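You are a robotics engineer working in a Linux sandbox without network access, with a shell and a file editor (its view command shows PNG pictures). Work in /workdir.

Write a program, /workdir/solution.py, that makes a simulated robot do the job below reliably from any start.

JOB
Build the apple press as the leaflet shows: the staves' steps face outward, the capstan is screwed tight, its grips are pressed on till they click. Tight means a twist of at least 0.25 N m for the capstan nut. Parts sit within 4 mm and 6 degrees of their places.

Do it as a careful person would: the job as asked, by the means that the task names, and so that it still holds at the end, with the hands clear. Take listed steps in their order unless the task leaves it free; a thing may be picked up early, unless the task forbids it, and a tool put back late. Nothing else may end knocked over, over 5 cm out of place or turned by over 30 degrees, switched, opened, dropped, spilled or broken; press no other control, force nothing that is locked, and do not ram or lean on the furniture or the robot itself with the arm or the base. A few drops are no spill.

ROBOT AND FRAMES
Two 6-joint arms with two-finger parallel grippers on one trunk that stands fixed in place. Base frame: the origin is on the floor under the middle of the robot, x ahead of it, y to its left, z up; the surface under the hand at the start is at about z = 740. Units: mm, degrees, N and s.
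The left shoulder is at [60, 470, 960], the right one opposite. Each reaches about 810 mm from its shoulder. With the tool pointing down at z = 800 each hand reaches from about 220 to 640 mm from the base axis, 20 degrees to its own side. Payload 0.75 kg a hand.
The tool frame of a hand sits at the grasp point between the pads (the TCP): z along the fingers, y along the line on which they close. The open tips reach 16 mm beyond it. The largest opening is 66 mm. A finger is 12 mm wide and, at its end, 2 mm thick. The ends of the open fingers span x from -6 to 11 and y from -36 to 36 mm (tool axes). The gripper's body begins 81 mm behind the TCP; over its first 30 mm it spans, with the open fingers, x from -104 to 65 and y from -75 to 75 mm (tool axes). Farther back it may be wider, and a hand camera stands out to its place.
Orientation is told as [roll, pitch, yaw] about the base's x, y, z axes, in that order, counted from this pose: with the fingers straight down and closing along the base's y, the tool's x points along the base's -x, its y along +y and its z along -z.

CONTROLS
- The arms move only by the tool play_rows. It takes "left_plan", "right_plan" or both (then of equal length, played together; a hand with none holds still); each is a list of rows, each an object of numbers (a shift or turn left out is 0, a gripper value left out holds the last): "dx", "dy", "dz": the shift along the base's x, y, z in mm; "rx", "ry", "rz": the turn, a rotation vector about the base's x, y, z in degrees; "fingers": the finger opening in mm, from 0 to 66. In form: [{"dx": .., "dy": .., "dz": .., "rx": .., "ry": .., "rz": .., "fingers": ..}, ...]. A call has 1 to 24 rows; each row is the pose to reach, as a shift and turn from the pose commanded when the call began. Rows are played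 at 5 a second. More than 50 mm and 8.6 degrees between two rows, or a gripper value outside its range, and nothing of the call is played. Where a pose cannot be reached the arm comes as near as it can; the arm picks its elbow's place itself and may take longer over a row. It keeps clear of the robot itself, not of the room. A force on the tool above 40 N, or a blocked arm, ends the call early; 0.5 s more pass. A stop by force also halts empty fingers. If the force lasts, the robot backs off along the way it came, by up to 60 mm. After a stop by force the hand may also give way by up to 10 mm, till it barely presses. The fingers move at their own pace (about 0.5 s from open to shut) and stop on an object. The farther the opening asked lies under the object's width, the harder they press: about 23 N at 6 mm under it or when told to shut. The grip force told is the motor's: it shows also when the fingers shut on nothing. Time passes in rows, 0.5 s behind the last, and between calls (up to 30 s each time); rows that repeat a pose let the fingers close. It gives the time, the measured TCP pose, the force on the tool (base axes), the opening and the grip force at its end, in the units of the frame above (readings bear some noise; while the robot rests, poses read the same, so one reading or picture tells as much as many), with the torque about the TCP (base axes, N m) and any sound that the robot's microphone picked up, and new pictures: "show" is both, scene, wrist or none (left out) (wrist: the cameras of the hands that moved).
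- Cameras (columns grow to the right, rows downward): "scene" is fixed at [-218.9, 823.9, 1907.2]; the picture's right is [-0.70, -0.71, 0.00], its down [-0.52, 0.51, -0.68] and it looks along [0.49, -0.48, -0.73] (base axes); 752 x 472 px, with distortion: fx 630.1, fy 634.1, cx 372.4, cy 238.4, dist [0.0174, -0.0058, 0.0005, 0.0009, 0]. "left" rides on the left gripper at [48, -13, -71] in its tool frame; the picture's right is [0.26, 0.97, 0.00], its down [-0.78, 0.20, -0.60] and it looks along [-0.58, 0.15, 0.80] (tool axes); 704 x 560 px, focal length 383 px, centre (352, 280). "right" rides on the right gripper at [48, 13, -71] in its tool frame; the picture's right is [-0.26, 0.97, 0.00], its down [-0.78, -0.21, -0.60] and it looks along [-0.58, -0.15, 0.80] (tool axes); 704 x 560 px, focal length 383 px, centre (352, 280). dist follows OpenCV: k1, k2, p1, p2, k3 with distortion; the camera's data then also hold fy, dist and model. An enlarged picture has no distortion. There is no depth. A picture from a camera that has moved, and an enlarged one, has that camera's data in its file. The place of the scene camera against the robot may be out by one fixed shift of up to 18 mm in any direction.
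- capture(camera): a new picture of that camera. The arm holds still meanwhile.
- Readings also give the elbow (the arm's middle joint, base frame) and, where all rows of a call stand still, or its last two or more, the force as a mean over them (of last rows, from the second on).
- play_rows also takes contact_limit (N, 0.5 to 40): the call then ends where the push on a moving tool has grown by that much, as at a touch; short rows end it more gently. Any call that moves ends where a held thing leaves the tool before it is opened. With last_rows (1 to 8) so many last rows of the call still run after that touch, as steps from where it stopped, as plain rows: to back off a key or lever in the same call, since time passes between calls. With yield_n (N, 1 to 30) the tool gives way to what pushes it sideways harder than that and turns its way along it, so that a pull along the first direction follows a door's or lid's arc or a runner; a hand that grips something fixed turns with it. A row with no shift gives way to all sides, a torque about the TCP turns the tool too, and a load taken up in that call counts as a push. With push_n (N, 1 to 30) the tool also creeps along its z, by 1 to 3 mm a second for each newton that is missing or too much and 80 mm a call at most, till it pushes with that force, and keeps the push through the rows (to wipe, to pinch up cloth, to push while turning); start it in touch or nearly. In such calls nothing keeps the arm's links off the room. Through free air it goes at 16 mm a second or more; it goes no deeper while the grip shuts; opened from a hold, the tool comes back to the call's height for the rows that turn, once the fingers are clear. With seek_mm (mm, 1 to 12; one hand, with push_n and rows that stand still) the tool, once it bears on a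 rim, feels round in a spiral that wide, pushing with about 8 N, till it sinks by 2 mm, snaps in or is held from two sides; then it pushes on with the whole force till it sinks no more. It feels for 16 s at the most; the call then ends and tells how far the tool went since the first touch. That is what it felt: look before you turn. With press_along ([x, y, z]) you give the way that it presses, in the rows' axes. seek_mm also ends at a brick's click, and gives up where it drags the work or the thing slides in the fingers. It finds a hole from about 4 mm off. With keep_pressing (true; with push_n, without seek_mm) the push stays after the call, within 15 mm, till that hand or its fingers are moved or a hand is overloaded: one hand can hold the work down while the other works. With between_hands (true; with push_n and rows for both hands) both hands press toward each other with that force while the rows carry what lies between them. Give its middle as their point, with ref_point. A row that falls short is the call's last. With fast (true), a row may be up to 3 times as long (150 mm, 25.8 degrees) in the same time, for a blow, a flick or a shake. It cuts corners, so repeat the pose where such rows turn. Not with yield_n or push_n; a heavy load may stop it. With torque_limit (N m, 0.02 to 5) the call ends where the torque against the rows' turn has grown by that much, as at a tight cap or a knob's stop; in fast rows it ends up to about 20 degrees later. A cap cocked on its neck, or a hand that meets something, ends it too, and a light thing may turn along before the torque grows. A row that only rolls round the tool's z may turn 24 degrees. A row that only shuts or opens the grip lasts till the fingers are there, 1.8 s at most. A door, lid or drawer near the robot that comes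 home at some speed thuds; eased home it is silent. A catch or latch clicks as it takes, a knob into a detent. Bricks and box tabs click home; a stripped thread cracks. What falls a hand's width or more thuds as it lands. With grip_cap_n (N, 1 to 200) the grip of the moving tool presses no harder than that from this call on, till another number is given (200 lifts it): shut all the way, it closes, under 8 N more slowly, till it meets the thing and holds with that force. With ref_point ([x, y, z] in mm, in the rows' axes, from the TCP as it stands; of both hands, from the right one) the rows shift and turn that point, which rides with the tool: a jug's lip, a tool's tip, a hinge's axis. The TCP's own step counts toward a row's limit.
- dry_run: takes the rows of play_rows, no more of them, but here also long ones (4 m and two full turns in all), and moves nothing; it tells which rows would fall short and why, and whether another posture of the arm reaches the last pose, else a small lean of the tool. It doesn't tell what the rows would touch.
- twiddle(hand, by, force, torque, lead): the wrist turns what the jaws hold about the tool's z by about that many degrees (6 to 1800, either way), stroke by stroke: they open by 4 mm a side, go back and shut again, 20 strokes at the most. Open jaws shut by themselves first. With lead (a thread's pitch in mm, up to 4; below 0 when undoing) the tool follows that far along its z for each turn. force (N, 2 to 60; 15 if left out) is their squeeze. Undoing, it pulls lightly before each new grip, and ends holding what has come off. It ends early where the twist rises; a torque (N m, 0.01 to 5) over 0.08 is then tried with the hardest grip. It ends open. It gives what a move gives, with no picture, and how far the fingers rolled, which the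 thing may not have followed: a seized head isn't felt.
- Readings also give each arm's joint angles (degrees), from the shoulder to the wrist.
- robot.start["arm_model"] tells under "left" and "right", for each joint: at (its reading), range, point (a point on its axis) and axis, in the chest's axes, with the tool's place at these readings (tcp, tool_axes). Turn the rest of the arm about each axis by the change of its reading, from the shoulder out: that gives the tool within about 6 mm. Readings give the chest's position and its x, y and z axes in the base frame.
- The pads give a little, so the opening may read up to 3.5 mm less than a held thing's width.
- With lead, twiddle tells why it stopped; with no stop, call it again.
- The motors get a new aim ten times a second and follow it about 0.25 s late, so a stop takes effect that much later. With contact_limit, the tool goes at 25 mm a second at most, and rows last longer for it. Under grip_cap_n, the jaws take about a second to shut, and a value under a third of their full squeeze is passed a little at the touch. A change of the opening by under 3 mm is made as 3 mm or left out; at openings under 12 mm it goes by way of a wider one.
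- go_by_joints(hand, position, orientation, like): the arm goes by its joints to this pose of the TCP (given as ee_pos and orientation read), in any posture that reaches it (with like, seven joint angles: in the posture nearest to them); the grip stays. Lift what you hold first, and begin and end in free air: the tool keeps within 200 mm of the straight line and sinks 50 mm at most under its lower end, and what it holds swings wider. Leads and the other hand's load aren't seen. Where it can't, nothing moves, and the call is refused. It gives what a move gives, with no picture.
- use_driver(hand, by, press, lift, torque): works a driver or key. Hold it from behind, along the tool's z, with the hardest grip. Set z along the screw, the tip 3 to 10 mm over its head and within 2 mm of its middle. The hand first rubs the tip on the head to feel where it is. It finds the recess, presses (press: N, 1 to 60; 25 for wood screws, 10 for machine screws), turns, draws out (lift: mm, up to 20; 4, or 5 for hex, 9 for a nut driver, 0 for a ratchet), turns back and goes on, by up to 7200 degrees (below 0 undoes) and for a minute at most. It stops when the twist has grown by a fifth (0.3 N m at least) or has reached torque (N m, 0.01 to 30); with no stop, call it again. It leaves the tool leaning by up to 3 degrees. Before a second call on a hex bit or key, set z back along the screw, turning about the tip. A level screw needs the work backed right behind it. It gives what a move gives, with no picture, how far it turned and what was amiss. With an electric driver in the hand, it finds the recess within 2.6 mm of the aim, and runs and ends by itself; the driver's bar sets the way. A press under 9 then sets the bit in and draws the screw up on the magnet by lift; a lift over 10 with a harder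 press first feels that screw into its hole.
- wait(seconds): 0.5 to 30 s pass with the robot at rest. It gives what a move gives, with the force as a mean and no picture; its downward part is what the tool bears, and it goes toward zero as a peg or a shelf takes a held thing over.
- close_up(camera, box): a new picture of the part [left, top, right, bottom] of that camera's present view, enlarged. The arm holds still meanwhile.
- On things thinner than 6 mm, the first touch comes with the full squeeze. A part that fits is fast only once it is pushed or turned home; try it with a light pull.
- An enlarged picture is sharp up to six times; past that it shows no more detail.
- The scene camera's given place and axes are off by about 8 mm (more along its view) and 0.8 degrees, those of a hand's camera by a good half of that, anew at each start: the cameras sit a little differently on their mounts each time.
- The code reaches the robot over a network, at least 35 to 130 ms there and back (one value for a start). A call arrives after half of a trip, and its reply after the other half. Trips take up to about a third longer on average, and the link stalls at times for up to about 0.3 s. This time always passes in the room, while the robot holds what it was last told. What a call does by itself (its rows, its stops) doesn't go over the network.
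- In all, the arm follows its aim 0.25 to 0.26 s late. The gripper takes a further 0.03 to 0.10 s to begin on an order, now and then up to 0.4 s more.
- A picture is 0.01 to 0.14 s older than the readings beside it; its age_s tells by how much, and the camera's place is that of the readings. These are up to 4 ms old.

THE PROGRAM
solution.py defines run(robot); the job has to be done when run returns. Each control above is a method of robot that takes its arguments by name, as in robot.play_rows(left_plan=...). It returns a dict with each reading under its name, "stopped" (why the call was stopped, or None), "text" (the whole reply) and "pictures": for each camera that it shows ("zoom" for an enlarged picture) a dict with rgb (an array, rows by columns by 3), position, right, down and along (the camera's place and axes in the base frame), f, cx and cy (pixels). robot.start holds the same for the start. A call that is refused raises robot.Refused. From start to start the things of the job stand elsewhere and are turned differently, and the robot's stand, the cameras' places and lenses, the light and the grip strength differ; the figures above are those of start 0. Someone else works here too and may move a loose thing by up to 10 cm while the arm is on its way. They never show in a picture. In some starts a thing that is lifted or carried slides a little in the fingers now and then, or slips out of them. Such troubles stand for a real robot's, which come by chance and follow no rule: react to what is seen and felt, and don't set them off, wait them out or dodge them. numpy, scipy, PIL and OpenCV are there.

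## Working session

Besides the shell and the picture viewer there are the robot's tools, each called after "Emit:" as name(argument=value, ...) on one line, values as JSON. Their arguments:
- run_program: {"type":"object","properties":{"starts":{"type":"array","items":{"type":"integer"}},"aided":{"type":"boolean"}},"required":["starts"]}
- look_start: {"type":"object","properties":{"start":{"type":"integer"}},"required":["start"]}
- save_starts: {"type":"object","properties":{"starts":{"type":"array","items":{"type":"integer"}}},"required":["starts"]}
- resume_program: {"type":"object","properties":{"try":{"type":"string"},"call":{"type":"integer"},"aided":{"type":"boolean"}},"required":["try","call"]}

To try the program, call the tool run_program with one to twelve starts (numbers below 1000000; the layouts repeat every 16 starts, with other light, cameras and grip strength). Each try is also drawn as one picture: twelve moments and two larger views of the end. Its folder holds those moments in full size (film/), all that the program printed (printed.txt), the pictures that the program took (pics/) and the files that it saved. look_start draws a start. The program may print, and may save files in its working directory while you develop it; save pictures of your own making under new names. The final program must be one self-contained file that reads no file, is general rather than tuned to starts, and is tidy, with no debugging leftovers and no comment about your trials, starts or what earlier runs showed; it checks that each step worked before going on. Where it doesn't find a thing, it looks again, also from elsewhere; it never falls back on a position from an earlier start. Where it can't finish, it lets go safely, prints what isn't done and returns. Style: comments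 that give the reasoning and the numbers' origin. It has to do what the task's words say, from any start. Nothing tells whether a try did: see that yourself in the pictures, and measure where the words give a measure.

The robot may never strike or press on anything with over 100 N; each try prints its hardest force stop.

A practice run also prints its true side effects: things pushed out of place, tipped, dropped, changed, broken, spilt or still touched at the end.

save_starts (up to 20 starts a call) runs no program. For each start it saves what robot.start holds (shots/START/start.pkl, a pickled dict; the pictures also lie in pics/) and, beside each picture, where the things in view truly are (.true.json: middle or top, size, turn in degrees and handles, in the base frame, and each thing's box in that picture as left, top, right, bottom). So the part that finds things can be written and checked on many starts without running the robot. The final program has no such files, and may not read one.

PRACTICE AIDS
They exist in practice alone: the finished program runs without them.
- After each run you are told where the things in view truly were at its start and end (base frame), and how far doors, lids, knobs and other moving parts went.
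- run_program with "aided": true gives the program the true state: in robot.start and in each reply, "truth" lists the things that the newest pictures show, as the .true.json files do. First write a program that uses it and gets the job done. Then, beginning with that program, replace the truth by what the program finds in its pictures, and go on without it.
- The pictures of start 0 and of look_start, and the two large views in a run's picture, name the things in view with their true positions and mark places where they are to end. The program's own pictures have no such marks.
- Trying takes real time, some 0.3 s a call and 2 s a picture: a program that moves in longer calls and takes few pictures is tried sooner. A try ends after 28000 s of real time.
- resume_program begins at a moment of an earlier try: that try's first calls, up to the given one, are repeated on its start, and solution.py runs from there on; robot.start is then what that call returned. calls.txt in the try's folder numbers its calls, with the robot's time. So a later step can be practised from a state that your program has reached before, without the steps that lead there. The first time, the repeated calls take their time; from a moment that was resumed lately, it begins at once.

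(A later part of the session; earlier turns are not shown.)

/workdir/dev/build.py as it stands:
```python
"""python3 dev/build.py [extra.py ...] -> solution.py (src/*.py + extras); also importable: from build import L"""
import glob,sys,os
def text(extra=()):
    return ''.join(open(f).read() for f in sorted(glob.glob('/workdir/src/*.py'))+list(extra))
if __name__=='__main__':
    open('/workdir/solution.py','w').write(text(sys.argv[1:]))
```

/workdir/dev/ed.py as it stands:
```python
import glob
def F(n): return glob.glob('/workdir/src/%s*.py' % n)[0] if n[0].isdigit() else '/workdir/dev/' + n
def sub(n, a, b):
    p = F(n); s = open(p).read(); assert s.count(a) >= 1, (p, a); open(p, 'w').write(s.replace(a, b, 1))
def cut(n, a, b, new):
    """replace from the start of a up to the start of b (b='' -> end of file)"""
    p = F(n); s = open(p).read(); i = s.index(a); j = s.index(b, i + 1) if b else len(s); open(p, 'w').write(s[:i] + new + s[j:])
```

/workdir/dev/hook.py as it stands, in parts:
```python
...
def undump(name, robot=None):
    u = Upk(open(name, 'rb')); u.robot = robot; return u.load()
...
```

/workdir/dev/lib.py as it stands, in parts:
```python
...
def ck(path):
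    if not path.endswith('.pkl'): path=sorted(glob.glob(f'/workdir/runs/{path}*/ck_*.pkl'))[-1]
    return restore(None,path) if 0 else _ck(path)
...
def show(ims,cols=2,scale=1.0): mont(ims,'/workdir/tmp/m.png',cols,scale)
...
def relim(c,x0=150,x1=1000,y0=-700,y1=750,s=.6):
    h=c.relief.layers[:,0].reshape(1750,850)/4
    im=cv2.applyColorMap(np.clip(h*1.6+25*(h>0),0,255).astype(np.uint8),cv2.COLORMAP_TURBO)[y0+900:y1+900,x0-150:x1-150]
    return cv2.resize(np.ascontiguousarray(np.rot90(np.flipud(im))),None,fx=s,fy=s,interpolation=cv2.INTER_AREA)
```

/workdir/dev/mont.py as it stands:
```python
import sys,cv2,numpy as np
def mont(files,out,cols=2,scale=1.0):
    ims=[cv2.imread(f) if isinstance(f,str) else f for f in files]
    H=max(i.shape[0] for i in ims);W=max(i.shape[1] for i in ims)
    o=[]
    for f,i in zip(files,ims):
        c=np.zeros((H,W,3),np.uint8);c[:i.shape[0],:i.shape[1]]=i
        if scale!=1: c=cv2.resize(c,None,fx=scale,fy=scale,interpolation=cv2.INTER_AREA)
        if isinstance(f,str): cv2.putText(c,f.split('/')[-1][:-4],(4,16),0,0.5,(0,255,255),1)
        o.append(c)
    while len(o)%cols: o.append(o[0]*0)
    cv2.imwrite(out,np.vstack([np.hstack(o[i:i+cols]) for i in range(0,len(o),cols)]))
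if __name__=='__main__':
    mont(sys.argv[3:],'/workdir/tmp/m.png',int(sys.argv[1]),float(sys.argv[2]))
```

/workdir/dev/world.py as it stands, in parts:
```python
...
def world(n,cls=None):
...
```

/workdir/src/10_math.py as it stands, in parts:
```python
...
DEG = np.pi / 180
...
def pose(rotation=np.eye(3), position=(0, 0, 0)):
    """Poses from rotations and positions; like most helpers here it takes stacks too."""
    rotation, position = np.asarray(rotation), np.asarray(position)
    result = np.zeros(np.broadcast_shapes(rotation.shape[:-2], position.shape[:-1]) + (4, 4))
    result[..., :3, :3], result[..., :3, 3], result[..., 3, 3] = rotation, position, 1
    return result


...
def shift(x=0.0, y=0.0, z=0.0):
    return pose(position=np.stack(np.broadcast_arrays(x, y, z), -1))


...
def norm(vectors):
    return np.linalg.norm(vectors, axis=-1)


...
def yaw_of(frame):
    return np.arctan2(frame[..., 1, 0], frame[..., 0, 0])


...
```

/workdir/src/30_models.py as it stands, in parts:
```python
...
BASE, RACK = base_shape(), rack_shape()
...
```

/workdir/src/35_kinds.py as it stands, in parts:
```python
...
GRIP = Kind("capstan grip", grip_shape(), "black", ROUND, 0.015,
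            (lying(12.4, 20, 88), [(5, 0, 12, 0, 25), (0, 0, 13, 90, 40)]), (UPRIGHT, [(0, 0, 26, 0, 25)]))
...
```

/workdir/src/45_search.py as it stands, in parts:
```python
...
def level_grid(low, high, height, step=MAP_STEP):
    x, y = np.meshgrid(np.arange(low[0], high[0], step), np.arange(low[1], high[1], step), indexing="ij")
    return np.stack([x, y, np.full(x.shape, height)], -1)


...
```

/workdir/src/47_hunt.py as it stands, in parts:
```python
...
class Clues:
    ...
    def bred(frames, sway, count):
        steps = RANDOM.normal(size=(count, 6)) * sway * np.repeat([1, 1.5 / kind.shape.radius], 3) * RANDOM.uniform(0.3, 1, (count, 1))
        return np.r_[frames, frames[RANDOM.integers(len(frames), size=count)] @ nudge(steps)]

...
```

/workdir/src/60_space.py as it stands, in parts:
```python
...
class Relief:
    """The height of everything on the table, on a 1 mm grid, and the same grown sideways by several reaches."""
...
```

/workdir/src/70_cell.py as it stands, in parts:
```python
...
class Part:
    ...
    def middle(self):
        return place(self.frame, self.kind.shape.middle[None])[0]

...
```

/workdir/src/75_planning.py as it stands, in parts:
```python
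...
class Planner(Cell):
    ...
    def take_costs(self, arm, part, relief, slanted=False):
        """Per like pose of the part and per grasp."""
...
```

```bash
cd /workdir; cat dev/tr.py; dev/x tr.py 044_start70 stave 480 600 | cut -c1-150 | head -70; sed -n '/== #513/,/== #544/p' runs/044_start70/printed.txt | cut -c1-160;  sed -n '/== #296/,/== #344/p' runs/044_start70/printed.txt | cut -c1-160
```

```text
"""dev/x tr.py run name [lo hi]: true track of a thing, printed where it changes"""
from lib import *
run,name=sys.argv[1:3]; lo,hi=(map(int,sys.argv[3:5]) if len(sys.argv)>3 else (0,9999))
last=set()
for e in undump(f'/workdir/runs/{run}/log.pkl'):
    if not lo<=e['n']<=hi: continue
    for t in e['r'].get('truth',[]) or []:
        if name in t['name']:
            k=(tuple(np.round(t['centre']).astype(int).tolist()),round(t['yaw']),round(t.get('tilt',0)))
            if not any(norm(np.subtract(k[0],o[0]))<1.5 and abs(k[1]-o[1])<3 and abs(k[2]-o[2])<2 for o in last): print(e['n'],e['name'],k); last.add(k)
480 play_rows ((551, -50, 844), 90, 0)
480 play_rows ((296, 160, 798), -90, 0)
480 play_rows ((483, 16, 865), -180, 0)
480 play_rows ((342, 200, 798), -90, 0)
480 play_rows ((531, -3, 844), 135, 0)
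480 play_rows ((532, -97, 844), 45, 0)
480 play_rows ((485, -116, 844), 0, 0)
480 play_rows ((434, 160, 798), -90, 0)
482 play_rows ((483, 16, 867), -180, 0)
483 play_rows ((484, 15, 868), -180, 0)
484 play_rows ((484, 16, 857), -180, 0)
485 play_rows ((484, 16, 848), -180, 0)
486 play_rows ((485, 16, 844), 180, 0)
498 play_rows ((434, 160, 833), -90, 1)
500 play_rows ((372, 76, 893), -71, 23)
501 play_rows ((401, -39, 905), -47, 13)
502 play_rows ((437, -98, 883), -45, 1)
504 play_rows ((437, -97, 869), -45, 0)
505 play_rows ((439, -95, 867), -45, 0)
508 play_rows ((439, -98, 869), -45, 0)
509 play_rows ((439, -98, 859), -45, 0)
510 play_rows ((438, -97, 848), -45, 1)
511 play_rows ((438, -97, 844), -45, 0)
526 play_rows ((297, 161, 832), -90, 0)
528 play_rows ((417, 28, 904), -129, 2)
529 play_rows ((438, -4, 879), -135, 0)
531 play_rows ((437, -4, 867), -135, 0)
533 play_rows ((438, -3, 853), -135, 0)
534 play_rows ((438, -3, 845), -135, 0)
== #513 t=1317 cpu=104 stand a stave in a slot (9)
  #513 plan stave right final 1.6 w 11 at [292. 159. 746.] lean 30/30
     fit measure stave 0.81/150 [-0.3  0.3  0.2] [-0.1 -0.1 -0. ]
     fit measure stave 0.55/137 [-0.9 -0.9 -1.1] [ 0.1  0.2 -0.2]
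     fit approach stave 0.80/137 [ 0.2 -0.2  0.1] [-0. -0. -0.]
     settle [0.3 1.7 1.5]
     fit check_hold stave 0.88/148 [-0.   0.4  0.3] [-0.  -0.2  0. ]
    #527 taken gap 9.8
     fit check_hold stave 0.85/146 [ 0.1  0.1 -0. ] [ 0.1 -0.   0.1]
     fit sight_base base 0.68/67 [ 0.2 -0.3  0.1] [ 0.  0. -0.]
    #534 down [-0.1  0.3  0.7] gap 9.8
     fit refit stave 0.85/135 [-0.1  0.   0.6] [0.1 0.2 0.3]
     refit True [-46.7  46.6   0.6] yaw 135.3 [ 0.2 -0.1]
checkpoint 537 
== #537 t=1377 cpu=106 stand a stave in a slot (8)
  #537 plan stave left final 2.0 w 7 at [338. 159. 746.] lean 40/40
     fit measure stave 0.25/119 [ 4.8  0.6 -0.2] [-0.  -0.2 11.3]
     fit measure stave 0.10/117 [ 0.5  0.7 -0.2] [-0.   0.  -0.4]
     fit measure stave 0.24/147 [ 2.1  0.8 -0.2] [ 0.  -0.1  3.8]
     fit measure stave 0.18/129 [ 2.2 -0.2  0.2] [0. 0. 3.]
Trying to stand a stave in a slot: things round the stave aren't where they were.
checkpoint 544 trouble
== #544 t=1399 cpu=108 stand a stave in a slot (8)
== #296 t=779 cpu=56 stand a stave in a slot (15)
  #296 plan stave left final 4.4 w 7 at [293. 239. 747.] lean 60/60
     fit measure stave 0.84/187 [ 0.4  1.8 -0.6] [-0.3 -0.  -0.5]
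     fit measure stave 0.59/191 [-0.1  1.9  0.9] [-0.1  0.5 -0.5]
     fit approach stave 0.85/143 [ 0.8  0.  -0.4] [ 0.  -0.1  0.1]
     fit check_hold stave 0.86/86 [ 1.8 -1.1 -0.3] [-0.6 -1.1  0.3]
    #308 taken gap 5.9
Trying to stand a stave in a slot: the left arm finds no free way.
checkpoint 308 trouble
     fit check_hold stave 0.92/84 [-0.3  1.   0.1] [0.5 0.1 0.2]
== #318 t=851 cpu=72 stand a stave in a slot (15)
  #318 plan stave left final 4.6 w 11 at [404. 400. 739.] lean 60/60
     fit measure stave 0.92/142 [-1.7  0.6  0.7] [ 0.1  0.  -0.1]
     fit measure stave 0.63/120 [-4.1 -0.8 -0.6] [-0.5 -0.4 -0.6]
     fit approach stave 0.91/163 [-0.1  0.1  0.1] [ 0.1  0.  -0.2]
     fit check_hold stave 0.89/124 [0.9 0.1 0.2] [ 0.  -0.1 -0.1]
    #329 taken gap 9.8
     fit check_hold stave 0.89/125 [-0.1 -0.1 -0.5] [0.  0.1 0.1]
     fit sight_base base 0.83/123 [-0.1 -0.5  0.2] [ 0.1 -0.   0. ]
    #341 down [ 0.8 -0.8  5.5] gap 9.8
     fit refit stave 0.76/145 [ 0.1 -0.2  1.4] [-0.6 -0.  -0.4]
     refit True [66.  -0.2  1.4] yaw -0.4 [-0.   0.6]
checkpoint 344 
== #344 t=914 cpu=79 stand a stave in a slot (14)
```

```bash
cd /workdir; cat > /tmp/e.py <<'E'
from lib import *
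last=None
for e in undump('/workdir/runs/044_start70/log.pkl'):
    if not 280<=e['n']<=1040: continue
    T=[t for t in e['r'].get('truth',[]) or [] if 'stave' in t['name'] and 'rack' not in t['name'] and 320<t['centre'][0]<365 and 130<t['centre'][1]<260]
    k=[(np.round(t['centre']).astype(int).tolist(),round(t['yaw']),round(t.get('tilt',0))) for t in T]
    if 'truth' in e['r'] and k and k!=last: print(e['n'],e['name'],k, e['r'].get('left_ee_pos'),e['r'].get('right_ee_pos')); last=k
E
dev/x /tmp/e.py | head -40; sed -n '/== #544/,/== #582/p' runs/044_start70/printed.txt | cut -c1-160; ls runs/044_start70/case*
```

```text
280 capture [([342, 241, 798], -91, 0), ([342, 200, 798], -91, 0)] None None
473 play_rows [([342, 241, 799], -91, 1), ([342, 200, 799], -90, 0)] [337.1, 225.2, 835.6] [375.7, -467.8, 1126.2]
474 play_rows [([341, 241, 833], -91, 0), ([342, 200, 799], -90, 0)] [336.8, 225.2, 869.8] [375.6, -467.8, 1126.3]
476 play_rows [([342, 200, 798], -90, 0)] [416.4, 107.4, 973.3] [375.6, -467.9, 1126.6]
978 play_rows [([352, 200, 798], -90, 12)] [364.9, 166.0, 839.3] [375.0, -468.8, 1127.0]
988 play_rows [([352, 200, 798], -90, 13)] [364.8, 166.9, 828.6] [375.0, -468.8, 1127.0]
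990 play_rows [([353, 200, 799], -90, 14)] [359.6, 166.5, 804.2] [375.0, -468.8, 1127.0]
992 play_rows [([354, 200, 799], -90, 15)] [359.9, 166.3, 803.9] [375.0, -468.8, 1127.0]
995 go_by_joints [([352, 200, 798], -90, 12)] [359.9, 165.8, 803.6] [375.0, -468.8, 1127.0]
997 play_rows [([352, 205, 799], -89, 13)] [374.8, 173.2, 816.7] [375.0, -468.8, 1127.0]
998 play_rows [([332, 203, 798], -90, 12)] [422.1, 204.5, 928.5] [375.0, -468.8, 1127.0]
1022 play_rows [([332, 203, 798], -90, 13)] [329.7, 204.5, 851.0] [375.0, -468.7, 1127.0]
1023 play_rows [([331, 203, 831], -91, 13)] [328.0, 204.5, 884.8] [375.0, -468.7, 1127.0]
1024 capture [([332, 203, 831], -91, 13)] None None
== #544 t=1399 cpu=108 stand a stave in a slot (8)
  #544 SEARCH stave (110, 220) [338. 159. 746.]
     plaus 0.53  0.52/334 3 [383. 158. 779.] [ 0.   -1.   -0.03]
     plaus 0.42  0.44/436 3 [371. 152. 777.] [-0.23 -0.97  0.05]
     plaus 0.52  0.55/343 3 [384. 268. 777.] [-0.02  1.   -0.04]
     plaus 0.26  0.51/643 5 [383. 268. 759.] [-0.87 -0.49 -0.01]
     plaus 0.28  0.53/642 5 [383. 264. 760.] [-0.87 -0.49 -0.01]
     plaus 0.40  0.38/525 3 [347. 135. 783.] [-0.2   0.94  0.26]
     plaus 0.40  0.38/512 3 [345. 136. 782.] [-0.09  0.94  0.32]
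     plaus 0.38  0.37/373 3 [340. 221. 833.] [-0.05  0.75 -0.66]
     plaus 0.40  0.42/706 5 [363. 154. 776.] [-0.5  -0.86  0.09]
     plaus 0.41  0.42/692 5 [367. 253. 785.] [ 0.08 -0.99 -0.06]
     plaus 0.42  0.43/723 5 [393. 158. 771.] [-0.75  0.65  0.07]
  #563 SEARCHED False False False cpu 130
  #563 SEARCH stave (110, 300, 1000) [338. 159. 746.]
     plaus 0.47  0.47/417 3 [325. 250. 771.] [-0.33  0.94  0.03]
     plaus 0.48  0.47/421 3 [328. 247. 785.] [-0.37  0.93  0.01]
     plaus 0.47  0.47/454 3 [324. 149. 770.] [-0.35 -0.94  0.03]
     plaus 0.45  0.46/495 5 [268. 214. 838.] [ 0.23  0.47 -0.85]
     plaus 0.46  0.46/501 5 [268. 212. 842.] [-0.23 -0.46 -0.86]
     plaus 0.44  0.46/501 5 [269. 211. 844.] [-0.23 -0.45 -0.86]
  #579 SEARCHED True [268.4 211.8 841.7] [-0.23 -0.46 -0.86] cpu 141
  #579 plan stave left RELAY>[ 317. -149.] [ 0. -1.  0.] 11.2 w 11 at [268. 212. 842.] lean 25/40
     fit measure stave 0.57/157 [ 7.4 -2.2 -0.8] [-1.1  4.1  0.4]
     fit measure stave 0.15/162 [2.7 4.3 0.7] [ 0.5 -3.5  4.6]
Trying to stand a stave in a slot: things round the stave aren't where they were.
checkpoint 581 trouble
== #582 t=1524 cpu=145 stand a stave in a slot (8)
runs/044_start70/case_0123_1.pkl
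runs/044_start70/case_0195_2.pkl
runs/044_start70/case_0218_3.pkl
runs/044_start70/case_0251_4.pkl
runs/044_start70/case_0558_5.pkl
runs/044_start70/case_0558_6.pkl
runs/044_start70/case_0579_7.pkl
runs/044_start70/case_0610_8.pkl
runs/044_start70/case_0631_9.pkl
runs/044_start70/case_0677_10.pkl
runs/044_start70/case_0733_11.pkl
runs/044_start70/case_0770_12.pkl
runs/044_start70/case_0807_13.pkl
```

```bash
cd /workdir; cat src/47_hunt.py
```

```text
# ---------------------------------------------------------------- finding a part that lies anyhow

def family(paint):
    return "any wood" if "wood" in paint else paint


def render(picture, things):
    """Per pixel: one over the depth of the nearest of these things, its number counted from 1, and its face's normal."""
    width, height = picture.size
    nearness, owner = np.zeros((height, width), np.float32), np.zeros((height, width), np.uint8)
    normals = np.zeros((height, width, 3), np.float32)
    across, down = ((np.arange(size) - centre) / picture.focal for size, centre in zip(picture.size, picture.centre))
    for number, (shape, frame) in enumerate(things, 1):
        local = place(inverse(picture.frame) @ frame, shape.faces)
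        local = local[(dot(face_normals(local), local[:, 0]) < -0.01) & (local[..., 2].min(1) > 5)]
        for face, normal, corners in zip(local, face_normals(local), picture.pixels(local)):
            (left, top), (right, bottom) = np.clip([corners.min(0), corners.max(0) + 2], 0, picture.size).astype(int)
            if left < right and top < bottom:
                mask, window = np.zeros((bottom - top, right - left), np.uint8), np.s_[top:bottom, left:right]
                cv2.fillConvexPoly(mask, np.round(16 * (corners - [left, top])).astype(np.int32), 1, shift=4)
                plane = (normal[0] * across[left:right] + normal[1] * down[top:bottom, None] + normal[2]) / (normal @ face[0])
                plane = mask * plane.clip(1 / face[:, 2].max(), 1 / face[:, 2].min())
                nearer = plane > nearness[window]
                nearness[window][nearer], owner[window][nearer], normals[window][nearer] = plane[nearer], number, normal
    return nearness, owner, normals


class Clues:
    """What a picture shows of a kind's paint, and of edges, that the known things don't explain."""

    def __init__(self, picture, kind, things, table_top):
        self.picture, self.shape = picture, kind.shape
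        self.nearness, owner, normals = render(picture, things)

        def span(values):
            return cv2.morphologyEx(values, cv2.MORPH_GRADIENT, np.ones((3, 3)))

        borders = (span(owner) > 0) | (span(normals).max(2) > 0.4) | (span(self.nearness) > 0.04 * self.nearness)
        self.unexplained = cv2.dilate(borders.astype(np.uint8), np.ones((3, 3))) == 0
        # The evidence is 1 for the part's paint where another is due, -1 for that other, and 0 where the two are alike.
        paints = np.array(["table"] + [family(PAINT_OF.get(shape, "any wood")) for shape, _ in things])
        pixels = np.indices(picture.size // 2).T * 2.0
        due = sum(picture.image.suits(paint, pixels) * (paints == paint)[owner[::2, ::2]] for paint in set(paints))
        evidence = picture.image.suits(family(kind.paint), pixels) - np.maximum(due, picture.image.suits("table", pixels))
        # The floor round the table has the colour of wood.
        counts = self.unexplained & ((owner > 0) | (render(picture, [table_top])[0] > 0))
        self.evidence = np.where(counts[::2, ::2], evidence, np.minimum(evidence, 0)).astype(np.float32)

    @cached_property
    def distances(self):
        return edges_of(self.picture.image).distances(np.pi, self.unexplained)

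    def look_up(self, local):
        """For points in the camera's frame: row, column, and whether they lie in plain view."""
        column, row = np.moveaxis(np.round(self.picture.pixels(local).clip(0, self.picture.size - 1)).astype(int), -1, 0)
        return row, column, (self.picture.clear[row, column] > 0) & (self.nearness[row, column] * (local[..., 2] - 3) < 1)

    def edge_scores(self, frames, slack):
        """For many poses, the share of the outline that has an edge within slack mm, less what chance gives."""
        edges = self.shape.edges[RANDOM.permutation(len(self.shape.edges))[:200]]
        points, tangents, left, right = edges[dot(np.cross(edges[:, 2], edges[:, 3]), edges[:, 1]) > 0].transpose(1, 0, 2)
        to_camera = inverse(self.picture.frame) @ frames
        left_seen, right_seen = (inverse(to_camera)[:, :3, 3] @ side.T > dot(side, points) for side in (left, right))
        which, k = np.nonzero((left_seen != right_seen) | left_seen & (dot(left, right) < 0.85))
        local, heading = place(to_camera, points)[which, k], (tangents @ to_camera[:, :3, :3].transpose(0, 2, 1))[which, k]
        along = heading[:, :2] * local[:, 2:] - local[:, :2] * heading[:, 2:]
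        layer = np.round(np.arctan2(-along[:, 0], along[:, 1]) * len(self.distances) / np.pi).astype(int) % len(self.distances)
        row, column, seen = self.look_up(local)
        near = np.maximum(1 - self.distances[layer, row, column] / 4 / np.clip(slack * self.picture.focal / local[:, 2], 2, 60), 0)
        return np.bincount(which, seen * (near - 0.2), len(frames)) * len(frames) / len(which)


def paint_evidence(clues, points):
    """Whether the part fills these points, from -1 to 1. One picture that sees past a point outweighs three that don't."""
    total, views = np.zeros((2,) + points.shape[:-1])
    for clue in clues:
        row, column, seen = clue.look_up(place(inverse(clue.picture.frame), points))
        evidence = clue.evidence[row // 2, column // 2] * seen
        total, views = total + np.minimum(evidence, 3 * evidence), views + seen
    return np.maximum(total / np.maximum(views, 2), -1)


def suspects(kind, clues, relief, low, high, count):
    """The places, likeliest first, at which a kind's paint lies unexplained on the table or on top of things."""
    grid = level_grid(low, high, 0.0, 4)
    grid[..., 2] = relief.height(grid)
    best = np.max([paint_evidence(clues, grid + rise * UP) for rise in (2, 7, 14, 24)], 0).clip(0)
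    best = cv2.GaussianBlur(best * (grid[..., 2] < relief.table + 200), (0, 0), kind.shape.radius / 8)
    found = []
    while len(found) < count and best.max() > 0.03:
        found.append(grid[np.unravel_index(best.argmax(), best.shape)] + 10 * UP)
        best[norm((grid - found[-1])[..., :2]) < kind.shape.radius + 25] = 0
    return found


def hunt(kind, clues, relief, spot, last, step=3.0):
    """Likely poses of a part near a spot, the best first; last is its last known pose.

    Random poses are bred to fill the space that has the part's paint in every picture, and
    then to lay their outlines on the pictures' edges. They are handled about the part's middle.
    """
    reach, middle = kind.shape.radius + 50, shift(*kind.shape.middle)
    floor = level_grid(spot - reach, spot + reach, relief.table, step)
    top = min(relief.height(floor).max(), relief.table + 180) + 1.5 * kind.shape.radius
    grid = floor[:, :, None] + np.arange(1, top - relief.table, step)[:, None] * UP
    volume = np.where(grid[..., 2] > relief.height(grid) - 3, paint_evidence(clues, grid), -1)
    volume = np.pad(volume, 1, constant_values=-0.7)
    floating = np.pad(np.maximum(grid[..., 2] - relief.height(grid, 5) - 10, 0), 1, "edge")
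    points = place(inverse(middle), kind.points - 1.0 * kind.normals)[RANDOM.permutation(len(kind.points))[:48]]
    extent = np.diag(points.std(0))

    def bulk(frames):
        cells = tuple(np.clip((place(frames, points) - grid[0, 0, 0]) / step + 1.5, 0, np.array(volume.shape) - 1).astype(int).T)
        return volume[cells].mean(0) - 0.03 * floating[cells].min(0)

    def unlike(frames, scores, cell, count):
        """The best pose of each cell of a grid over place and attitude, in which a part and its flips fall together."""
        frames = frames[np.argsort(-scores)[:20 * count]]
        attitude = (frames[:, :3, :3] @ extent @ frames[:, :3, :3].transpose(0, 2, 1)).reshape(-1, 9)
        first = np.unique(np.round(np.c_[frames[:, :3, 3], attitude] / cell), axis=0, return_index=True)[1]
        return frames[np.sort(first)[:count]]

    def bred(frames, sway, count):
        steps = RANDOM.normal(size=(count, 6)) * sway * np.repeat([1, 1.5 / kind.shape.radius], 3) * RANDOM.uniform(0.3, 1, (count, 1))
        return np.r_[frames, frames[RANDOM.integers(len(frames), size=count)] @ nudge(steps)]

    # Half of the poses start from the usual ways of lying, half from any attitude.
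    count, chance = 30000, np.maximum(volume[1:-1, 1:-1, 1:-1].ravel() + 0.05, 1e-4) ** 2
    attitudes = np.r_[turn(2, RANDOM.uniform(0, 2 * np.pi, count)) @ pose(kind.rests[RANDOM.integers(len(kind.rests), size=count), :3, :3]),
                      pose(Rotation.from_quat(RANDOM.normal(size=(count, 4))).as_matrix())]
    frames = (pose(position=grid.reshape(-1, 3)[RANDOM.choice(len(chance), 2 * count, p=chance / chance.sum())])
              @ attitudes @ pose(position=-points[RANDOM.integers(len(points), size=2 * count)]))
    for sway in (9, 6):
        frames = bred(unlike(frames, bulk(frames), 12, 1500), sway, count)
    frames = unlike(frames, bulk(frames), 5, 6000)
    if norm((last @ middle)[:2, 3] - spot[:2]) < reach:  # it may have dropped straight down
        frames = np.r_[frames, bred(shift(z=-np.arange(0, 90, 3)) @ last @ middle, 5, 2000)]
    for slack in (7, 6, 5, 4, 3, 2.5, 2, 1.5):
        scores = sum(clue.edge_scores(frames @ inverse(middle), slack) for clue in clues) / len(clues) + 0.3 * bulk(frames)
        best = unlike(frames, scores, 1.5 * slack, 30 * int(slack))
        frames = bred(best, 0.7 * slack, 3000)
    return unlike(best, -np.arange(len(best)), 12, 3) @ inverse(middle)


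def flip_fits(kind, pictures, frame):
    """Fits held close to a pose and to each of its flips, so that they differ only in the edges that tell these apart."""
    return [refine(kind.shape, pictures, guess, guess, spread(*[0.3] * 6), (0.6,)) for guess in map(kind.plain, frame @ kind.flips)]


def fit_any_way(kind, pictures, frame, table):
    """The best fit near a pose or any of its flips. If one that lies level on the table is nearly as good, that is taken."""
    guesses = [kind.plain(guess) for guess in frame @ kind.flips]
    doubt = spread(1.5, 1.5, 1.5, 3, 3, 0.1 if kind.sides == ROUND else 3)
    choices = [(1.0, fit_shape(kind.shape, pictures, guess, doubt, tries=400)) for guess in guesses]
    for guess in guesses:
        level = kind.levelled(guess, table)
        if kind.astray(guess, level) < 12:
            choices.append((1.15, fit_shape(kind.shape, pictures, level, resting_doubt(kind, level, 2, 4), tries=400)))
    fit = max(choices, key=lambda choice: choice[0] * choice[1].surplus)[1]
    return max(flip_fits(kind, pictures, fit.frame), key=lambda fit: fit.surplus)


def plausibility(kind, clues, relief, fit):
    """A fit's share of edges found, less what speaks against it.

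    That is wrong paint, cutting into things, floating, or lying at the leaflet, whose drawings look like parts.
    """
    points = place(fit.frame, kind.points - 1.0 * kind.normals)
    above = points[:, 2] - relief.height(points)
    return (fit.share * min(fit.count / 100, 1) + 0.3 * min(paint_evidence(clues, points).mean(), 0.2)
            - 2 * np.mean(above < -5) - 0.03 * max(relief.clearance(points).min() - 5, 0)
            - 0.15 * (relief.height(points, 7).max() > relief.table + 250))
```

```bash
cd /workdir; cat > /tmp/e.py <<'E'
from lib import *
last=None
for e in undump('/workdir/runs/044_start70/log.pkl'):
    if not 0<=e['n']<=282: continue
    T=[t for t in e['r'].get('truth',[]) or [] if 'stave' in t['name'] and 'rack' not in t['name'] and 320<t['centre'][0]<365 and 130<t['centre'][1]<260]
    k=sorted((np.round(t['centre']).astype(int).tolist(),round(t['yaw']),round(t.get('tilt',0))) for t in T)
    if 'truth' in e['r'] and k and k!=last: print(e['n'],e['name'],k, e['r'].get('left_ee_pos'),e['r'].get('right_ee_pos')); last=k
E
dev/x /tmp/e.py | tail -12; dev/x tr.py 044_start70 spacer 170 200
```

```text
1 go_by_joints [([342, 160, 798], -90, 0), ([342, 240, 798], -90, 0)] [335.5, 113.3, 1029.4] [317.6, -157.9, 1093.9]
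182 play_rows [([342, 200, 798], -91, 0), ([342, 241, 798], -91, 0)] [370.0, 469.1, 1124.6] [332.6, 72.9, 959.1]
170 play_rows ((484, -50, 847), -141, 0)
170 play_rows ((356, -2, 753), -84, 0)
179 play_rows ((355, -2, 786), -84, 0)
181 play_rows ((339, 74, 942), -63, 23)
182 play_rows ((284, 33, 757), 169, 9)
183 play_rows ((285, 34, 753), -179, 0)
```

```bash
cd /workdir; cat dev/cases.py; cat > /tmp/e.py <<'E'
from ed import *
sub('47','''    if norm((last @ middle)[:2, 3] - spot[:2]) < reach:  # it may have dropped straight down
        frames = np.r_[frames, bred(shift(z=-np.arange(0, 90, 3)) @ last @ middle, 5, 2000)]
''','''    if norm((last @ middle)[:2, 3] - spot[:2]) < reach:  # it may have dropped straight down, or slid
        slides = pose(position=level_grid([-75, -75], [76, 76], 0.0, 4).reshape(-1, 3))
        frames = np.r_[frames, bred(shift(z=-np.arange(0, 90, 3)) @ last @ middle, 5, 2000), slides @ last @ middle]
''')
E
dev/x /tmp/e.py; dev/x cases.py 'runs/044_start70/case_0[5-6]*' 2>&1 | tail -30
```

```text
"""re-run pin_down on saved cases: dev/x cases.py glob..."""
from lib import *
def true_of(run,n,kind,near):
    try: log=undump(f'/workdir/runs/{run}/log.pkl')
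    except Exception: return None
    T=[t for e in log if n-12<=e['n']<=n+8 for t in e['r'].get('truth',[]) or [] if t['name']==kind.name]
    return T and min(T,key=lambda t:norm(np.subtract(t['centre'],near)))
_p=plausibility
def plausibility(kind,clues,relief,fit):
    m=_p(kind,clues,relief,fit); OUT.append((m,fit,len(clues))); return m
import lib; lib.plausibility=plausibility
for g in sys.argv[1:]:
  for f in sorted(glob.glob('/workdir/runs/'+g)):
    c,kind,spot,r=undump(f); c.bodies={h:Body(a) for h,a in c.arms.items()}
    old=c.loose.pop() if r else None
    upgrade(c); c.remap(); c.best_view=lambda *a:None; c.last_seen.setdefault(kind,c.base); OUT=[]; t=time.time()
    ps=[c.picture(*s) for s in c.shots]; ok=c.pin_down(kind,spot,ps,c.hunting_ground()); p=c.loose[-1] if ok else None
    m,fit,n=max([o for o in OUT if o[2]==OUT[-1][2]],key=lambda o:o[0]) if OUT else (0,None,0)
    tr=true_of(f.split('/')[-2],int(f.split('_')[-2]),kind,p.middle if p else spot)
    lead=p and (lambda F:np.array([F[0].surplus-x.surplus for x in F[1:]]).round())(flip_fits(kind,[q.covered(c.things([p])) for q in c.surround(p.middle,ps,n)],p.frame))
    print(f[14:-4],kind.name[-6:],'%.0fs'%(time.time()-t),'old',old and (old.middle.round(),old.frame[2,:3].round(2)),'new %.2f/%d'%(m,n),p and (p.middle.round(),p.frame[2,:3].round(2),lead),'true',tr and (np.round(tr['centre']),round(tr['yaw']),round(tr.get('tilt',0))),flush=True)
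```

```bash
cd /workdir; dev/x cases.py '044_start70/case_0[5-6]*' 2>&1 | tail -30
```

```text
044_start70/case_0558_5 stave 16s old None new 0.81/5 (array([340., 200., 798.]), array([ 0., -0.,  1.]), array([ 72.,  79., 116.])) true (array([342., 200., 798.]), -90, 0)
044_start70/case_0558_6 stave 6s old None new 0.85/3 (array([340., 199., 798.]), array([-0., -0.,  1.]), array([ 79.,  75., 115.])) true (array([342., 200., 798.]), -90, 0)
044_start70/case_0579_7 stave 5s old (array([258., 237., 797.]), array([-0.23, -0.46, -0.86])) new 0.81/3 (array([340., 199., 798.]), array([-0., -0.,  1.]), array([ 60.,  74., 124.])) true (array([342., 200., 798.]), -90, 0)
044_start70/case_0610_8 stave 14s old None new 0.40/4 None true (array([342., 200., 798.]), -90, 0)
044_start70/case_0631_9 stave 14s old None new 0.75/5 (array([339., 199., 798.]), array([ 0., -0.,  1.]), array([ 83.,  79., 132.])) true (array([342., 200., 798.]), -90, 0)
044_start70/case_0677_10 stave 5s old None new 0.26/3 None true (array([438., -97., 844.]), -45, 0)
```

```bash
cd /workdir; (dev/x p2.py 0 1 2 3 4 5 6 7 > /tmp/p2a.txt 2>&1 &) ; timeout 560 dev/x p2.py 8 9 10 11 12 13 14 15 > /tmp/p2b.txt 2>&1; sleep 10; cat /tmp/p2a.txt /tmp/p2b.txt | cut -c1-330
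```

```text
0 20s plaL2.3 boaL3.0 bloL0.9 bloR3.8>378,-41 bloL1.1 colL6.4 staL2.0 staL1.2 staL1.0 staL1.0 staL1.2 staL1.6 staL2.6 staL2.1 hooL1.7 nutR3.5w8 griL1.6 griR4.3>402,-17 griL1.1 
1 17s plaR2.5 boaR2.3 bloL1.2 bloR1.4 colR3.5 staL1.6 staL4.4>316,-38 staR1.5 staL1.1 staL1.0 staL1.8 staL1.2 staL2.1 staL2.3 hooL2.0 nutR1.6w29 griR1.5 griR3.1 
2 21s plaL2.1 boaR2.2 bloL1.3 bloR1.4 colR2.5 staL1.6 staL4.5>361,-128 staR1.4 staL1.1 staL1.0 staL1.8 staL1.2 staL2.1 staL2.3 hooL2.0 nutR1.6w29 griR1.4 griR5.0>379,-83 griR2.2 
3 17s plaL2.1 boaL2.6 bloL1.0 bloR3.8>393,-11 bloL1.0 colL1.8 staL2.0 staL1.2 staL1.0 staL1.0 staL1.2 staL1.6 staL2.6 staL2.1 hooL1.8 nutR3.3w8 griR1.6 griR4.4>382,-79 griL2.0 
4 16s plaL2.3 boaR2.2 bloR1.4 bloR1.8 colR2.5 staL1.6 staL4.4>316,-38 staR1.5 staL1.1 staL1.0 staL1.8 staL1.2 staL2.1 staL2.3 hooL2.0 nutR2.5w8 griR1.5 griR1.6 
5 22s plaR2.4 boaR2.1 bloR1.6 bloR1.8 colR2.5 staL9.1>366,-88 staL4.9 staL1.6 staL4.7>366,-88 staR1.4 staL1.2 staL4.6>366,-88 staR1.2 staL1.4 staL2.7 staL1.9 hooL2.7 nutR2.0w29 griR1.4 griR2.5 
6 22s griR8.1>327,-112 plaR2.1 boaR1.8 bloR1.1 bloR1.3 colR2.3 staL4.4 staL1.6 staR4.4>376,-228 staR1.1 staL6.2>316,-213 staR1.3 staL1.3 staL1.4 staR1.7 staL1.8 hooL2.7 nutR1.4w29 griR1.1 griR1.4 
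8 27s staR3.9 SHOVE>624,-207 plaR2.1 boaR1.9 bloR1.1 bloR1.2 colR2.2 staR5.0>366,-188 staR1.6 staL8.2>366,-188 staR1.9 staR2.4 staR5.7>366,-248 staR1.3 staL5.1>366,-188 staR1.2 staL1.7 staR1.7 staL3.1 hooL3.6 nutR1.4w29 griR1.5 griR4.4>495,-397 griR1.4 
9 29s staL3.5 SHOVE>586,0 plaL2.1 boaL3.1 bloL0.9 bloR4.0>398,-6 bloL1.0 colL3.2 staL1.4 staL1.5 staL1.0 staL1.0 staL1.0 staL1.2 staL1.5 staL1.5 hooL2.1 nutR5.2w8>443,-6 nutL1.3w29 griR4.5>412,61 griL1.4 griR4.9>401,-14 griL2.0 
10 17s plaL2.0 boaR4.3 bloL1.8 bloR3.8>393,-26 bloL1.1 colR9.1>369,39 colL1.8 staL2.0 staL1.2 staL1.0 staL1.0 staL1.2 staL1.6 staL2.6 staL2.1 hooL1.8 nutR3.0w8 griR1.7 griR4.2>422,-18 griL1.4 
11 20s staL3.3 SHOVE>554,-35 plaR4.7 boaR3.0 bloL1.0 bloL1.1 colR7.7>369,-40 colL2.1 staL1.6 staL1.3 staL1.0 staL1.0 staL1.1 staL1.9 staL1.7 staL2.6 hooL2.4 nutR2.5w8 griR1.5 griR4.2>372,-52 griL1.3 
12 15s plaL2.3 boaR2.5 bloL1.6 bloR1.7 colR2.8 staL3.1 staL4.8>411,-128 staR1.6 staL1.2 staL1.1 staL1.7 staL2.1 staL1.5 staL1.8 hooL2.4 nutR2.5w29 griR1.4 griR4.4>392,-12 griL1.4 
13 5s FAIL bring the parts within reachno hand can get at the capstan grip
14 18s plaL2.0 boaR4.3 bloR3.8>393,-26 bloL1.1 bloR4.1>393,-26 bloL1.1 colL4.9 staL2.0 staL1.2 staL1.0 staL1.0 staL1.2 staL1.6 staL2.6 staL2.1 hooL1.7 nutR3.5w8 griR1.8 griR6.0>402,-17 griL1.1 
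15 12s plaL2.2 boaL2.3 bloR4.1 bloR4.3 colR6.0 staL2.2 staL2.1 staL1.0 staL1.1 staL1.1 staL1.1 staL1.7 staL1.9 hooL2.1 nutR2.9w8 griR1.5 griR4.8>352,-7 griL1.6 
```

```bash
cd /workdir; cat /tmp/p2a.txt | tail -2 | cut -c1-300; cat dev/world.py; timeout 500 dev/x p2.py 043_start13 044_start77 042_start61 044_start73 044_start79 | cut -c1-330
```

```text
6 22s griR8.1>327,-112 plaR2.1 boaR1.8 bloR1.1 bloR1.3 colR2.3 staL4.4 staL1.6 staR4.4>376,-228 staR1.1 staL6.2>316,-213 staR1.3 staL1.3 staL1.4 staR1.7 staL1.8 hooL2.7 nutR1.4w29 griR1.1 griR1.4 
7 18s plaL2.0 boaR4.2 bloL1.0 bloR4.0>393,-26 bloL1.1 colR7.6>369,39 colL1.8 staL2.0 staL1.2 staL1.0 staL1.0 staL1.2 staL1.6 staL2.6 staL2.1 hooL1.8 nutR4.4w8 griR1.7 griR5.7>358,-119 griL2.1 
from lib import *
LAY=pickle.load(open('/workdir/tmp/layouts.pkl','rb'))
BLOCKS,BASES={},{}
for n,(f,b) in pickle.load(open('/workdir/tmp/blocks.pkl','rb')).items(): BLOCKS[n]=roofs(*f); BASES[n]=b
def world(n,cls=None):
    c=(cls or Job)(FakeRobot(n)); T=LAY[n]
    st=np.array([t['centre'] for t in T if t['name']=='stave']); rc=(st.min(0)+st.max(0))[:2]/2
    c.calibration.values[24:28]=[rc[0]+120,rc[1]-250,792,0]; c.rack=shift(*rc,740)@turn(2,np.pi)
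    c.loose=[Part(STAVE,c.rack@s) for s in RACK_PLACES]
    for t in T:
        if t['name'] in ('stave','leaflet'): continue
        k=KINDS[t['name']]; f=turn(2,t['yaw']*DEG)@k.rests[0]
        m=place(f,k.shape.middle[None])[0]; c.loose.append(Part(k,shift(t['centre'][0]-m[0],t['centre'][1]-m[1],740)@f))
    c.blocks=roofs(rc[0]+120+195,1000,rc[1]-250-300,rc[1]-250+200,740+LEAFLET_HEIGHT)
    if n in BLOCKS: c.blocks=BLOCKS[n].moved(shift(*(c.base[:2,3]-BASES[n])))
    del c.easel; upgrade(c) if n in BLOCKS else setattr(c,'easel',c.blocks)
    c.remap(); return c
def state(c,kind):
    """the press as it stands when this kind is wanted"""
    order=[(STRAINER,shift(z=0)),(BOARD,shift(z=14)),(SPACER,shift(z=42)),(SPACER,shift(z=68)),(COLLAR,shift(z=94))]+[(STAVE,s) for s in SLOTS]+[(HOOP,shift(z=89)),(NUT,shift(z=103)),(GRIP,None)]
    c.built=[]
    for k,f in order:
        if k is kind: break
        c.built.append(Part(k,f))
    return cTraceback (most recent call last):
  File "/workdir/dev/p2.py", line 28, in <module>
    else: c=ck(sorted(glob.glob('/workdir/runs/%s/ck_*.pkl'%n))[0]); c.__class__=Dry; c.last_seen={}; c.within_reach=c.tight=c.tried=c.centred=False; c.clicked=0
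               ~~~~~~~~~~~~~~~~~~~~~~~~~~~~~~~~~~~~~~~~~~~~~~~~^^^
IndexError: list index out of range
```

```bash
cd /workdir; ls runs/043_start13 | head; timeout 500 dev/x p2.py 044_start77 042_start61 044_start73 044_start79 044_start75 | cut -c1-330; grep -n "SHOVE\|plan capstan grip\|Trying" runs/044_start77/printed.txt | cut -c1-170
```

```text
pics
044_start77 19s plaR1.4 boaR1.6 bloR1.1 bloR1.2 colR2.5 staL4.1 staL1.6 staR4.5>357,-228 staR1.1 staL4.2>312,-138 staR0.9 staL1.3 staL1.4 staR1.7 staL1.9 hooL2.6 nutR1.3w29 griR1.4 griR6.2>403,-205 griR1.7 
042_start61 19s plaR1.4 boaR1.2 bloR1.2 bloR1.2 colR2.5 staL4.0 staL1.6 staR4.7>358,-226 staR1.2 staL4.7>313,-136 staR1.0 staL1.3 staL1.4 staR1.7 staL1.9 hooL2.6 nutR1.3w29 griR1.4 griR5.4>445,-260 griR1.4 
044_start73 28s staL2.4 SHOVE>567,-15 staL3.4 SHOVE>617,25 plaL1.5 boaL2.9 bloL0.9 bloR4.1>401,5 bloL1.0 colL3.2 staL1.3 staL1.5 staL1.0 staL1.0 staL1.0 staL1.3 staL1.5 staL1.6 hooL2.3 nutR6.0w8>430,-84 nutL1.7w29 griR4.8>475,0 griL1.5 griR5.2>415,-63 griL1.6 
044_start79 11s plaL1.6 boaL2.0 bloR3.9 bloR4.2 colR6.3 staL2.0 staL1.8 staL1.1 staL1.0 staL1.1 staL1.1 staL1.7 staL2.0 hooL2.0 nutR2.9w8 griR1.6 griR3.0 
044_start75 16s staL3.2 SHOVE>550,-38 plaR3.1 boaR2.5 bloL1.0 bloL1.1 colR4.9 staL1.6 staL1.3 staL1.0 staL1.0 staL1.1 staL2.0 staL1.7 staL2.8 hooL2.4 nutR2.5w8 griR1.5 griR2.6 
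109:Trying to stand a stave in a slot: the stave doesn't sit in its place.
164:Trying to stand a stave in a slot: injected drop.
178:Trying to stand a stave in a slot: injected drop.
226:Trying to stand a stave in a slot: injected drop.
232:Trying to stand a stave in a slot: things round the stave aren't where they were.
242:Trying to stand a stave in a slot: injected drop.
360:  #777 plan capstan grip right final 1.4 w 25 at [ 318. -435.  752.] lean 40/48
363:Trying to put a grip on the capstan: things round the capstan grip aren't where they were.
366:  #780 plan capstan grip right final 2.8 w 25 at [ 342. -402.  750.] lean 0/88
391:Trying to press the grip on till it clicks: the grip doesn't click.
401:  #831 plan capstan grip right RELAY>[ 494. -423.] [-0.5 -0.9  0. ] 5.8 w 40 at [ 737. -301.  751.] lean 50/10
409:  #848 plan capstan grip right final 1.5 w 25 at [ 496. -424.  752.] lean 30/58
```

```bash
cd /workdir; cat > /tmp/e.py <<'E'
from world import *
ims=[]
for c in (world(13),ck('/workdir/runs/044_start77/ck_0064.pkl') if 0 else ck(sorted(glob.glob('/workdir/runs/044_start77/ck_*'))[0]),ck(sorted(glob.glob('/workdir/runs/042_start61/ck_*'))[0]),ck(sorted(glob.glob('/workdir/runs/038_start45/ck_*'))[0])):
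    for g in c.loose:
        if g.kind is GRIP and g.middle[0]>600:
            a=c.arms['right']; T=c.take_costs(a,g,c.relief); T2=c.take_costs(a,g,c.relief,True)
            free=c.take_costs(a,g,Relief(c.table,[(BASE,c.base)]))
            print(g.middle.round(),round(yaw_of(g.frame)/DEG),g.frame[:3,2].round(2),T.min(),(T<99).sum(),T2.min(),'no leaflet',free.min(),(free<99).sum(), (a.offsets/DEG).round(1))
    ims.append(relim(c,500,1000,-600,-50,1))
show(ims,2)
E
dev/x /tmp/e.py; sed -n '/== #7[6-9][0-9].*grip/,/== #83/p' runs/044_start77/printed.txt | cut -c1-150 | tail -42
```

```text
[ 734. -320.  752.] 65 [0.42 0.91 0.03] inf 0 inf no leaflet 2.026094308111067 8 [0. 0. 0. 0. 0. 0.]
[ 730. -320.  752.] -111 [-0.35 -0.93  0.04] 3.383930858913044 6 3.383930858913044 no leaflet 1.1874216685549528 22 [-0.2  0.   0.1  0.7  0.5  0.9]
[ 730. -318.  752.] -109 [-0.33 -0.94  0.03] 2.995245569641524 9 2.995245569641524 no leaflet 1.1057696030048607 24 [-0.1  0.1  0.   0.7  0.5  0.1]
[ 732. -319.  753.] -111 [-0.35 -0.94  0.03] 3.316756555039184 5 3.316756555039184 no leaflet 1.2099016229057402 20 [-0.2 -0.   0.1  0.7  0.4  1.2]
== #777 t=1985 cpu=133 put a grip on the capstan (4)
  #777 plan capstan grip right final 1.4 w 25 at [ 318. -435.  752.] lean 40/48
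     fit measure capstan grip 0.47/125 [3.6 4.2 0.2] [ 0.  -0.   1.4]
     fit measure capstan grip 0.79/172 [-1.3  1.1 -2. ] [-0.1  0.1  4.2]
Trying to put a grip on the capstan: things round the capstan grip aren't where they were.
checkpoint 780 trouble
== #780 t=1992 cpu=133 put a grip on the capstan (4)
  #780 plan capstan grip right final 2.8 w 25 at [ 342. -402.  750.] lean 0/88
     fit measure capstan grip 0.81/178 [-1.   0.2  0.6] [ 0.2 -0.2  0.7]
     fit measure capstan grip 0.51/125 [ 1.9  3.1 -0.5] [-0.   0.   1.9]
     fit approach capstan grip 0.83/182 [-0.1 -0.   0. ] [ 0.1 -0.1 -0.1]
     fit check_hold capstan grip 0.81/189 [0.9 0.3 1. ] [ 0.3 -0.2 -0.8]
    #790 taken gap 24.1
     fit check_hold capstan grip 0.79/191 [-0.1  0.3  0. ] [0.1 0.3 0. ]
     fit refit capstan nut 0.85/47 [ 0.1 -0.   0.4] [ 0.2 -0.5  0.3]
     refit True [  0.3   0.1 103.2] yaw -167.5 [-0.1 -0.1]
    #802 down [0.3 0.3 2.4] gap 24.1
     fit refit capstan grip 0.90/47 [0.3 1.3 2. ] [-0.8  0.1 -0. ]
     refit True [-58.1 -11.5 123.4] yaw 102.5 [-0.   0.7]
checkpoint 805 
== #805 t=2052 cpu=135 press the grip on till it clicks (4)
     push [-0. -0. -8.] [1.4, 0.2, 4.0] [421.6 -61.4 956.1] set()
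     push [ -0.  -0. -14.] [8.1, 7.5, 14.1] [421.1 -62.2 955.5] set()
     push [ -0.  -0. -20.] [2.3, 2.5, 14.3] [419.1 -63.  954.8] set()
     push [ -0.  -0. -26.] [1.1, 1.2, 15.3] [417.7 -64.1 954.8] set()
     push [ -0.  -0. -32.] [6.5, 7.3, 23.7] [417.4 -64.4 954.7] set()
     push [ -0.  -0. -38.] [6.9, 5.9, 25.6] [417.4 -64.6 954.6] set()
     push [ -0.  -0. -44.] [12.2, 13.3, 35.5] [417.5 -64.7 954.4] set()
     fit refit capstan nut 0.77/239 [ 0. -0. -1.] [ 0.5  0.6 -0.3]
     refit True [  0.3   0.1 102.2] yaw -167.9 [ 0.4 -0.5]
     fit refit capstan grip 0.89/103 [0.3 0.9 1.2] [ 0.3  0.1 -0. ]
     refit True [-58.  -11.8 122. ] yaw 102.1 [ 0.5 -0.8]
Trying to press the grip on till it clicks: the grip doesn't click.
checkpoint 823 trouble
== #823 t=2091 cpu=136 press the grip on till it clicks (4)
     push [-0. -0. -8.] [2.8, 2.3, 6.3] [423.  -61.3 955.9] set()
     push [ -0.  -0. -14.] [6.1, 7.6, 14.0] [422.3 -61.9 955.7] set()
     push [ -0.  -0. -20.] [2.8, 3.6, 15.5] [421.8 -62.9 954.9] set()
  #830 play_rows None ['heard: snap']
     push [ -0.  -0. -26.] [3.6, 3.9, 15.4] [421.1 -64.1 954.6] {'snap'}
checkpoint 831 
== #831 t=2108 cpu=136 put a grip on the capstan (3)
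```

View /workdir/tmp/m.png

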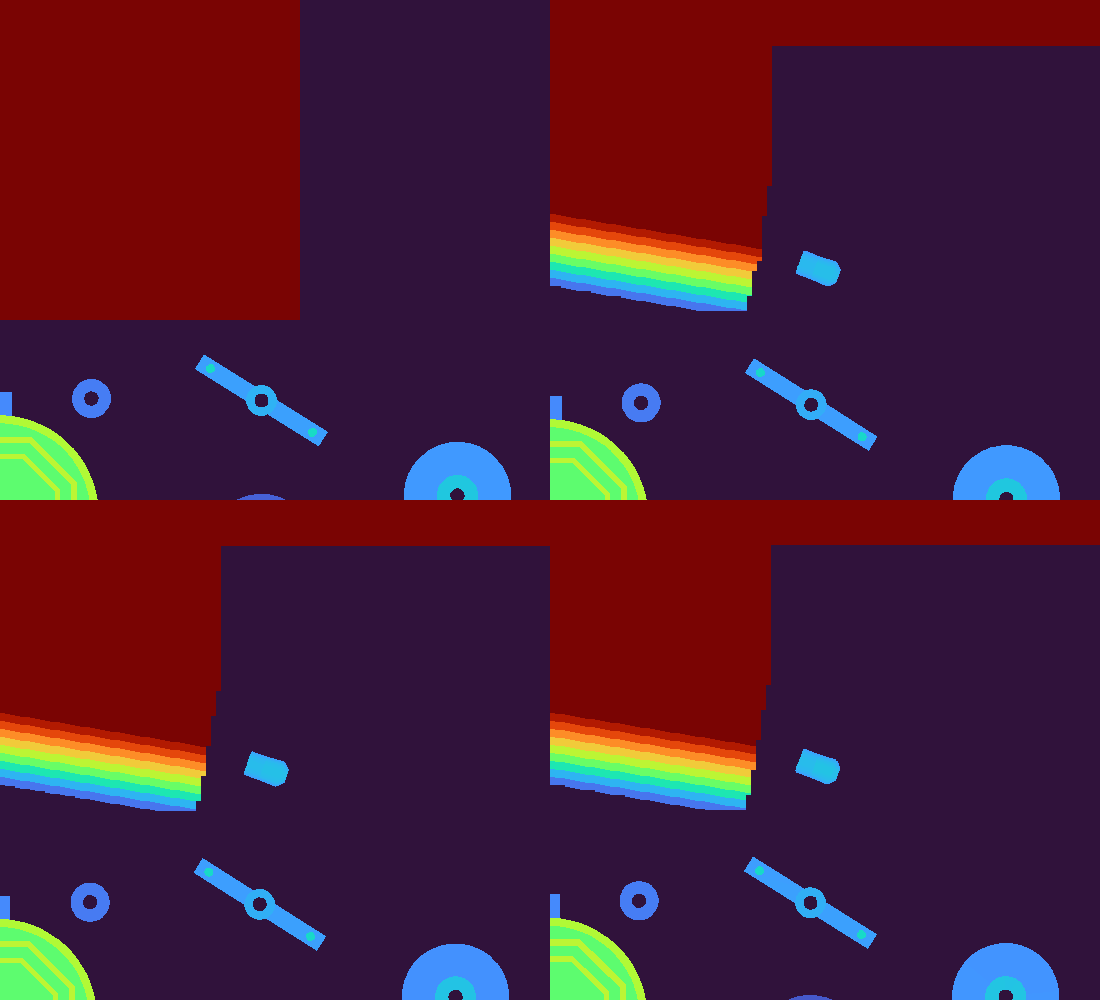

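```bash
cd /workdir; : > dev/r.py; python3 dev/build.py dev/hook.py dev/trace.py dev/r.py; df -h /workdir | tail -1; du -sh runs
```

```text
/dev/vda        252G  7.6G   74G  10% /
5.9G	runs
```

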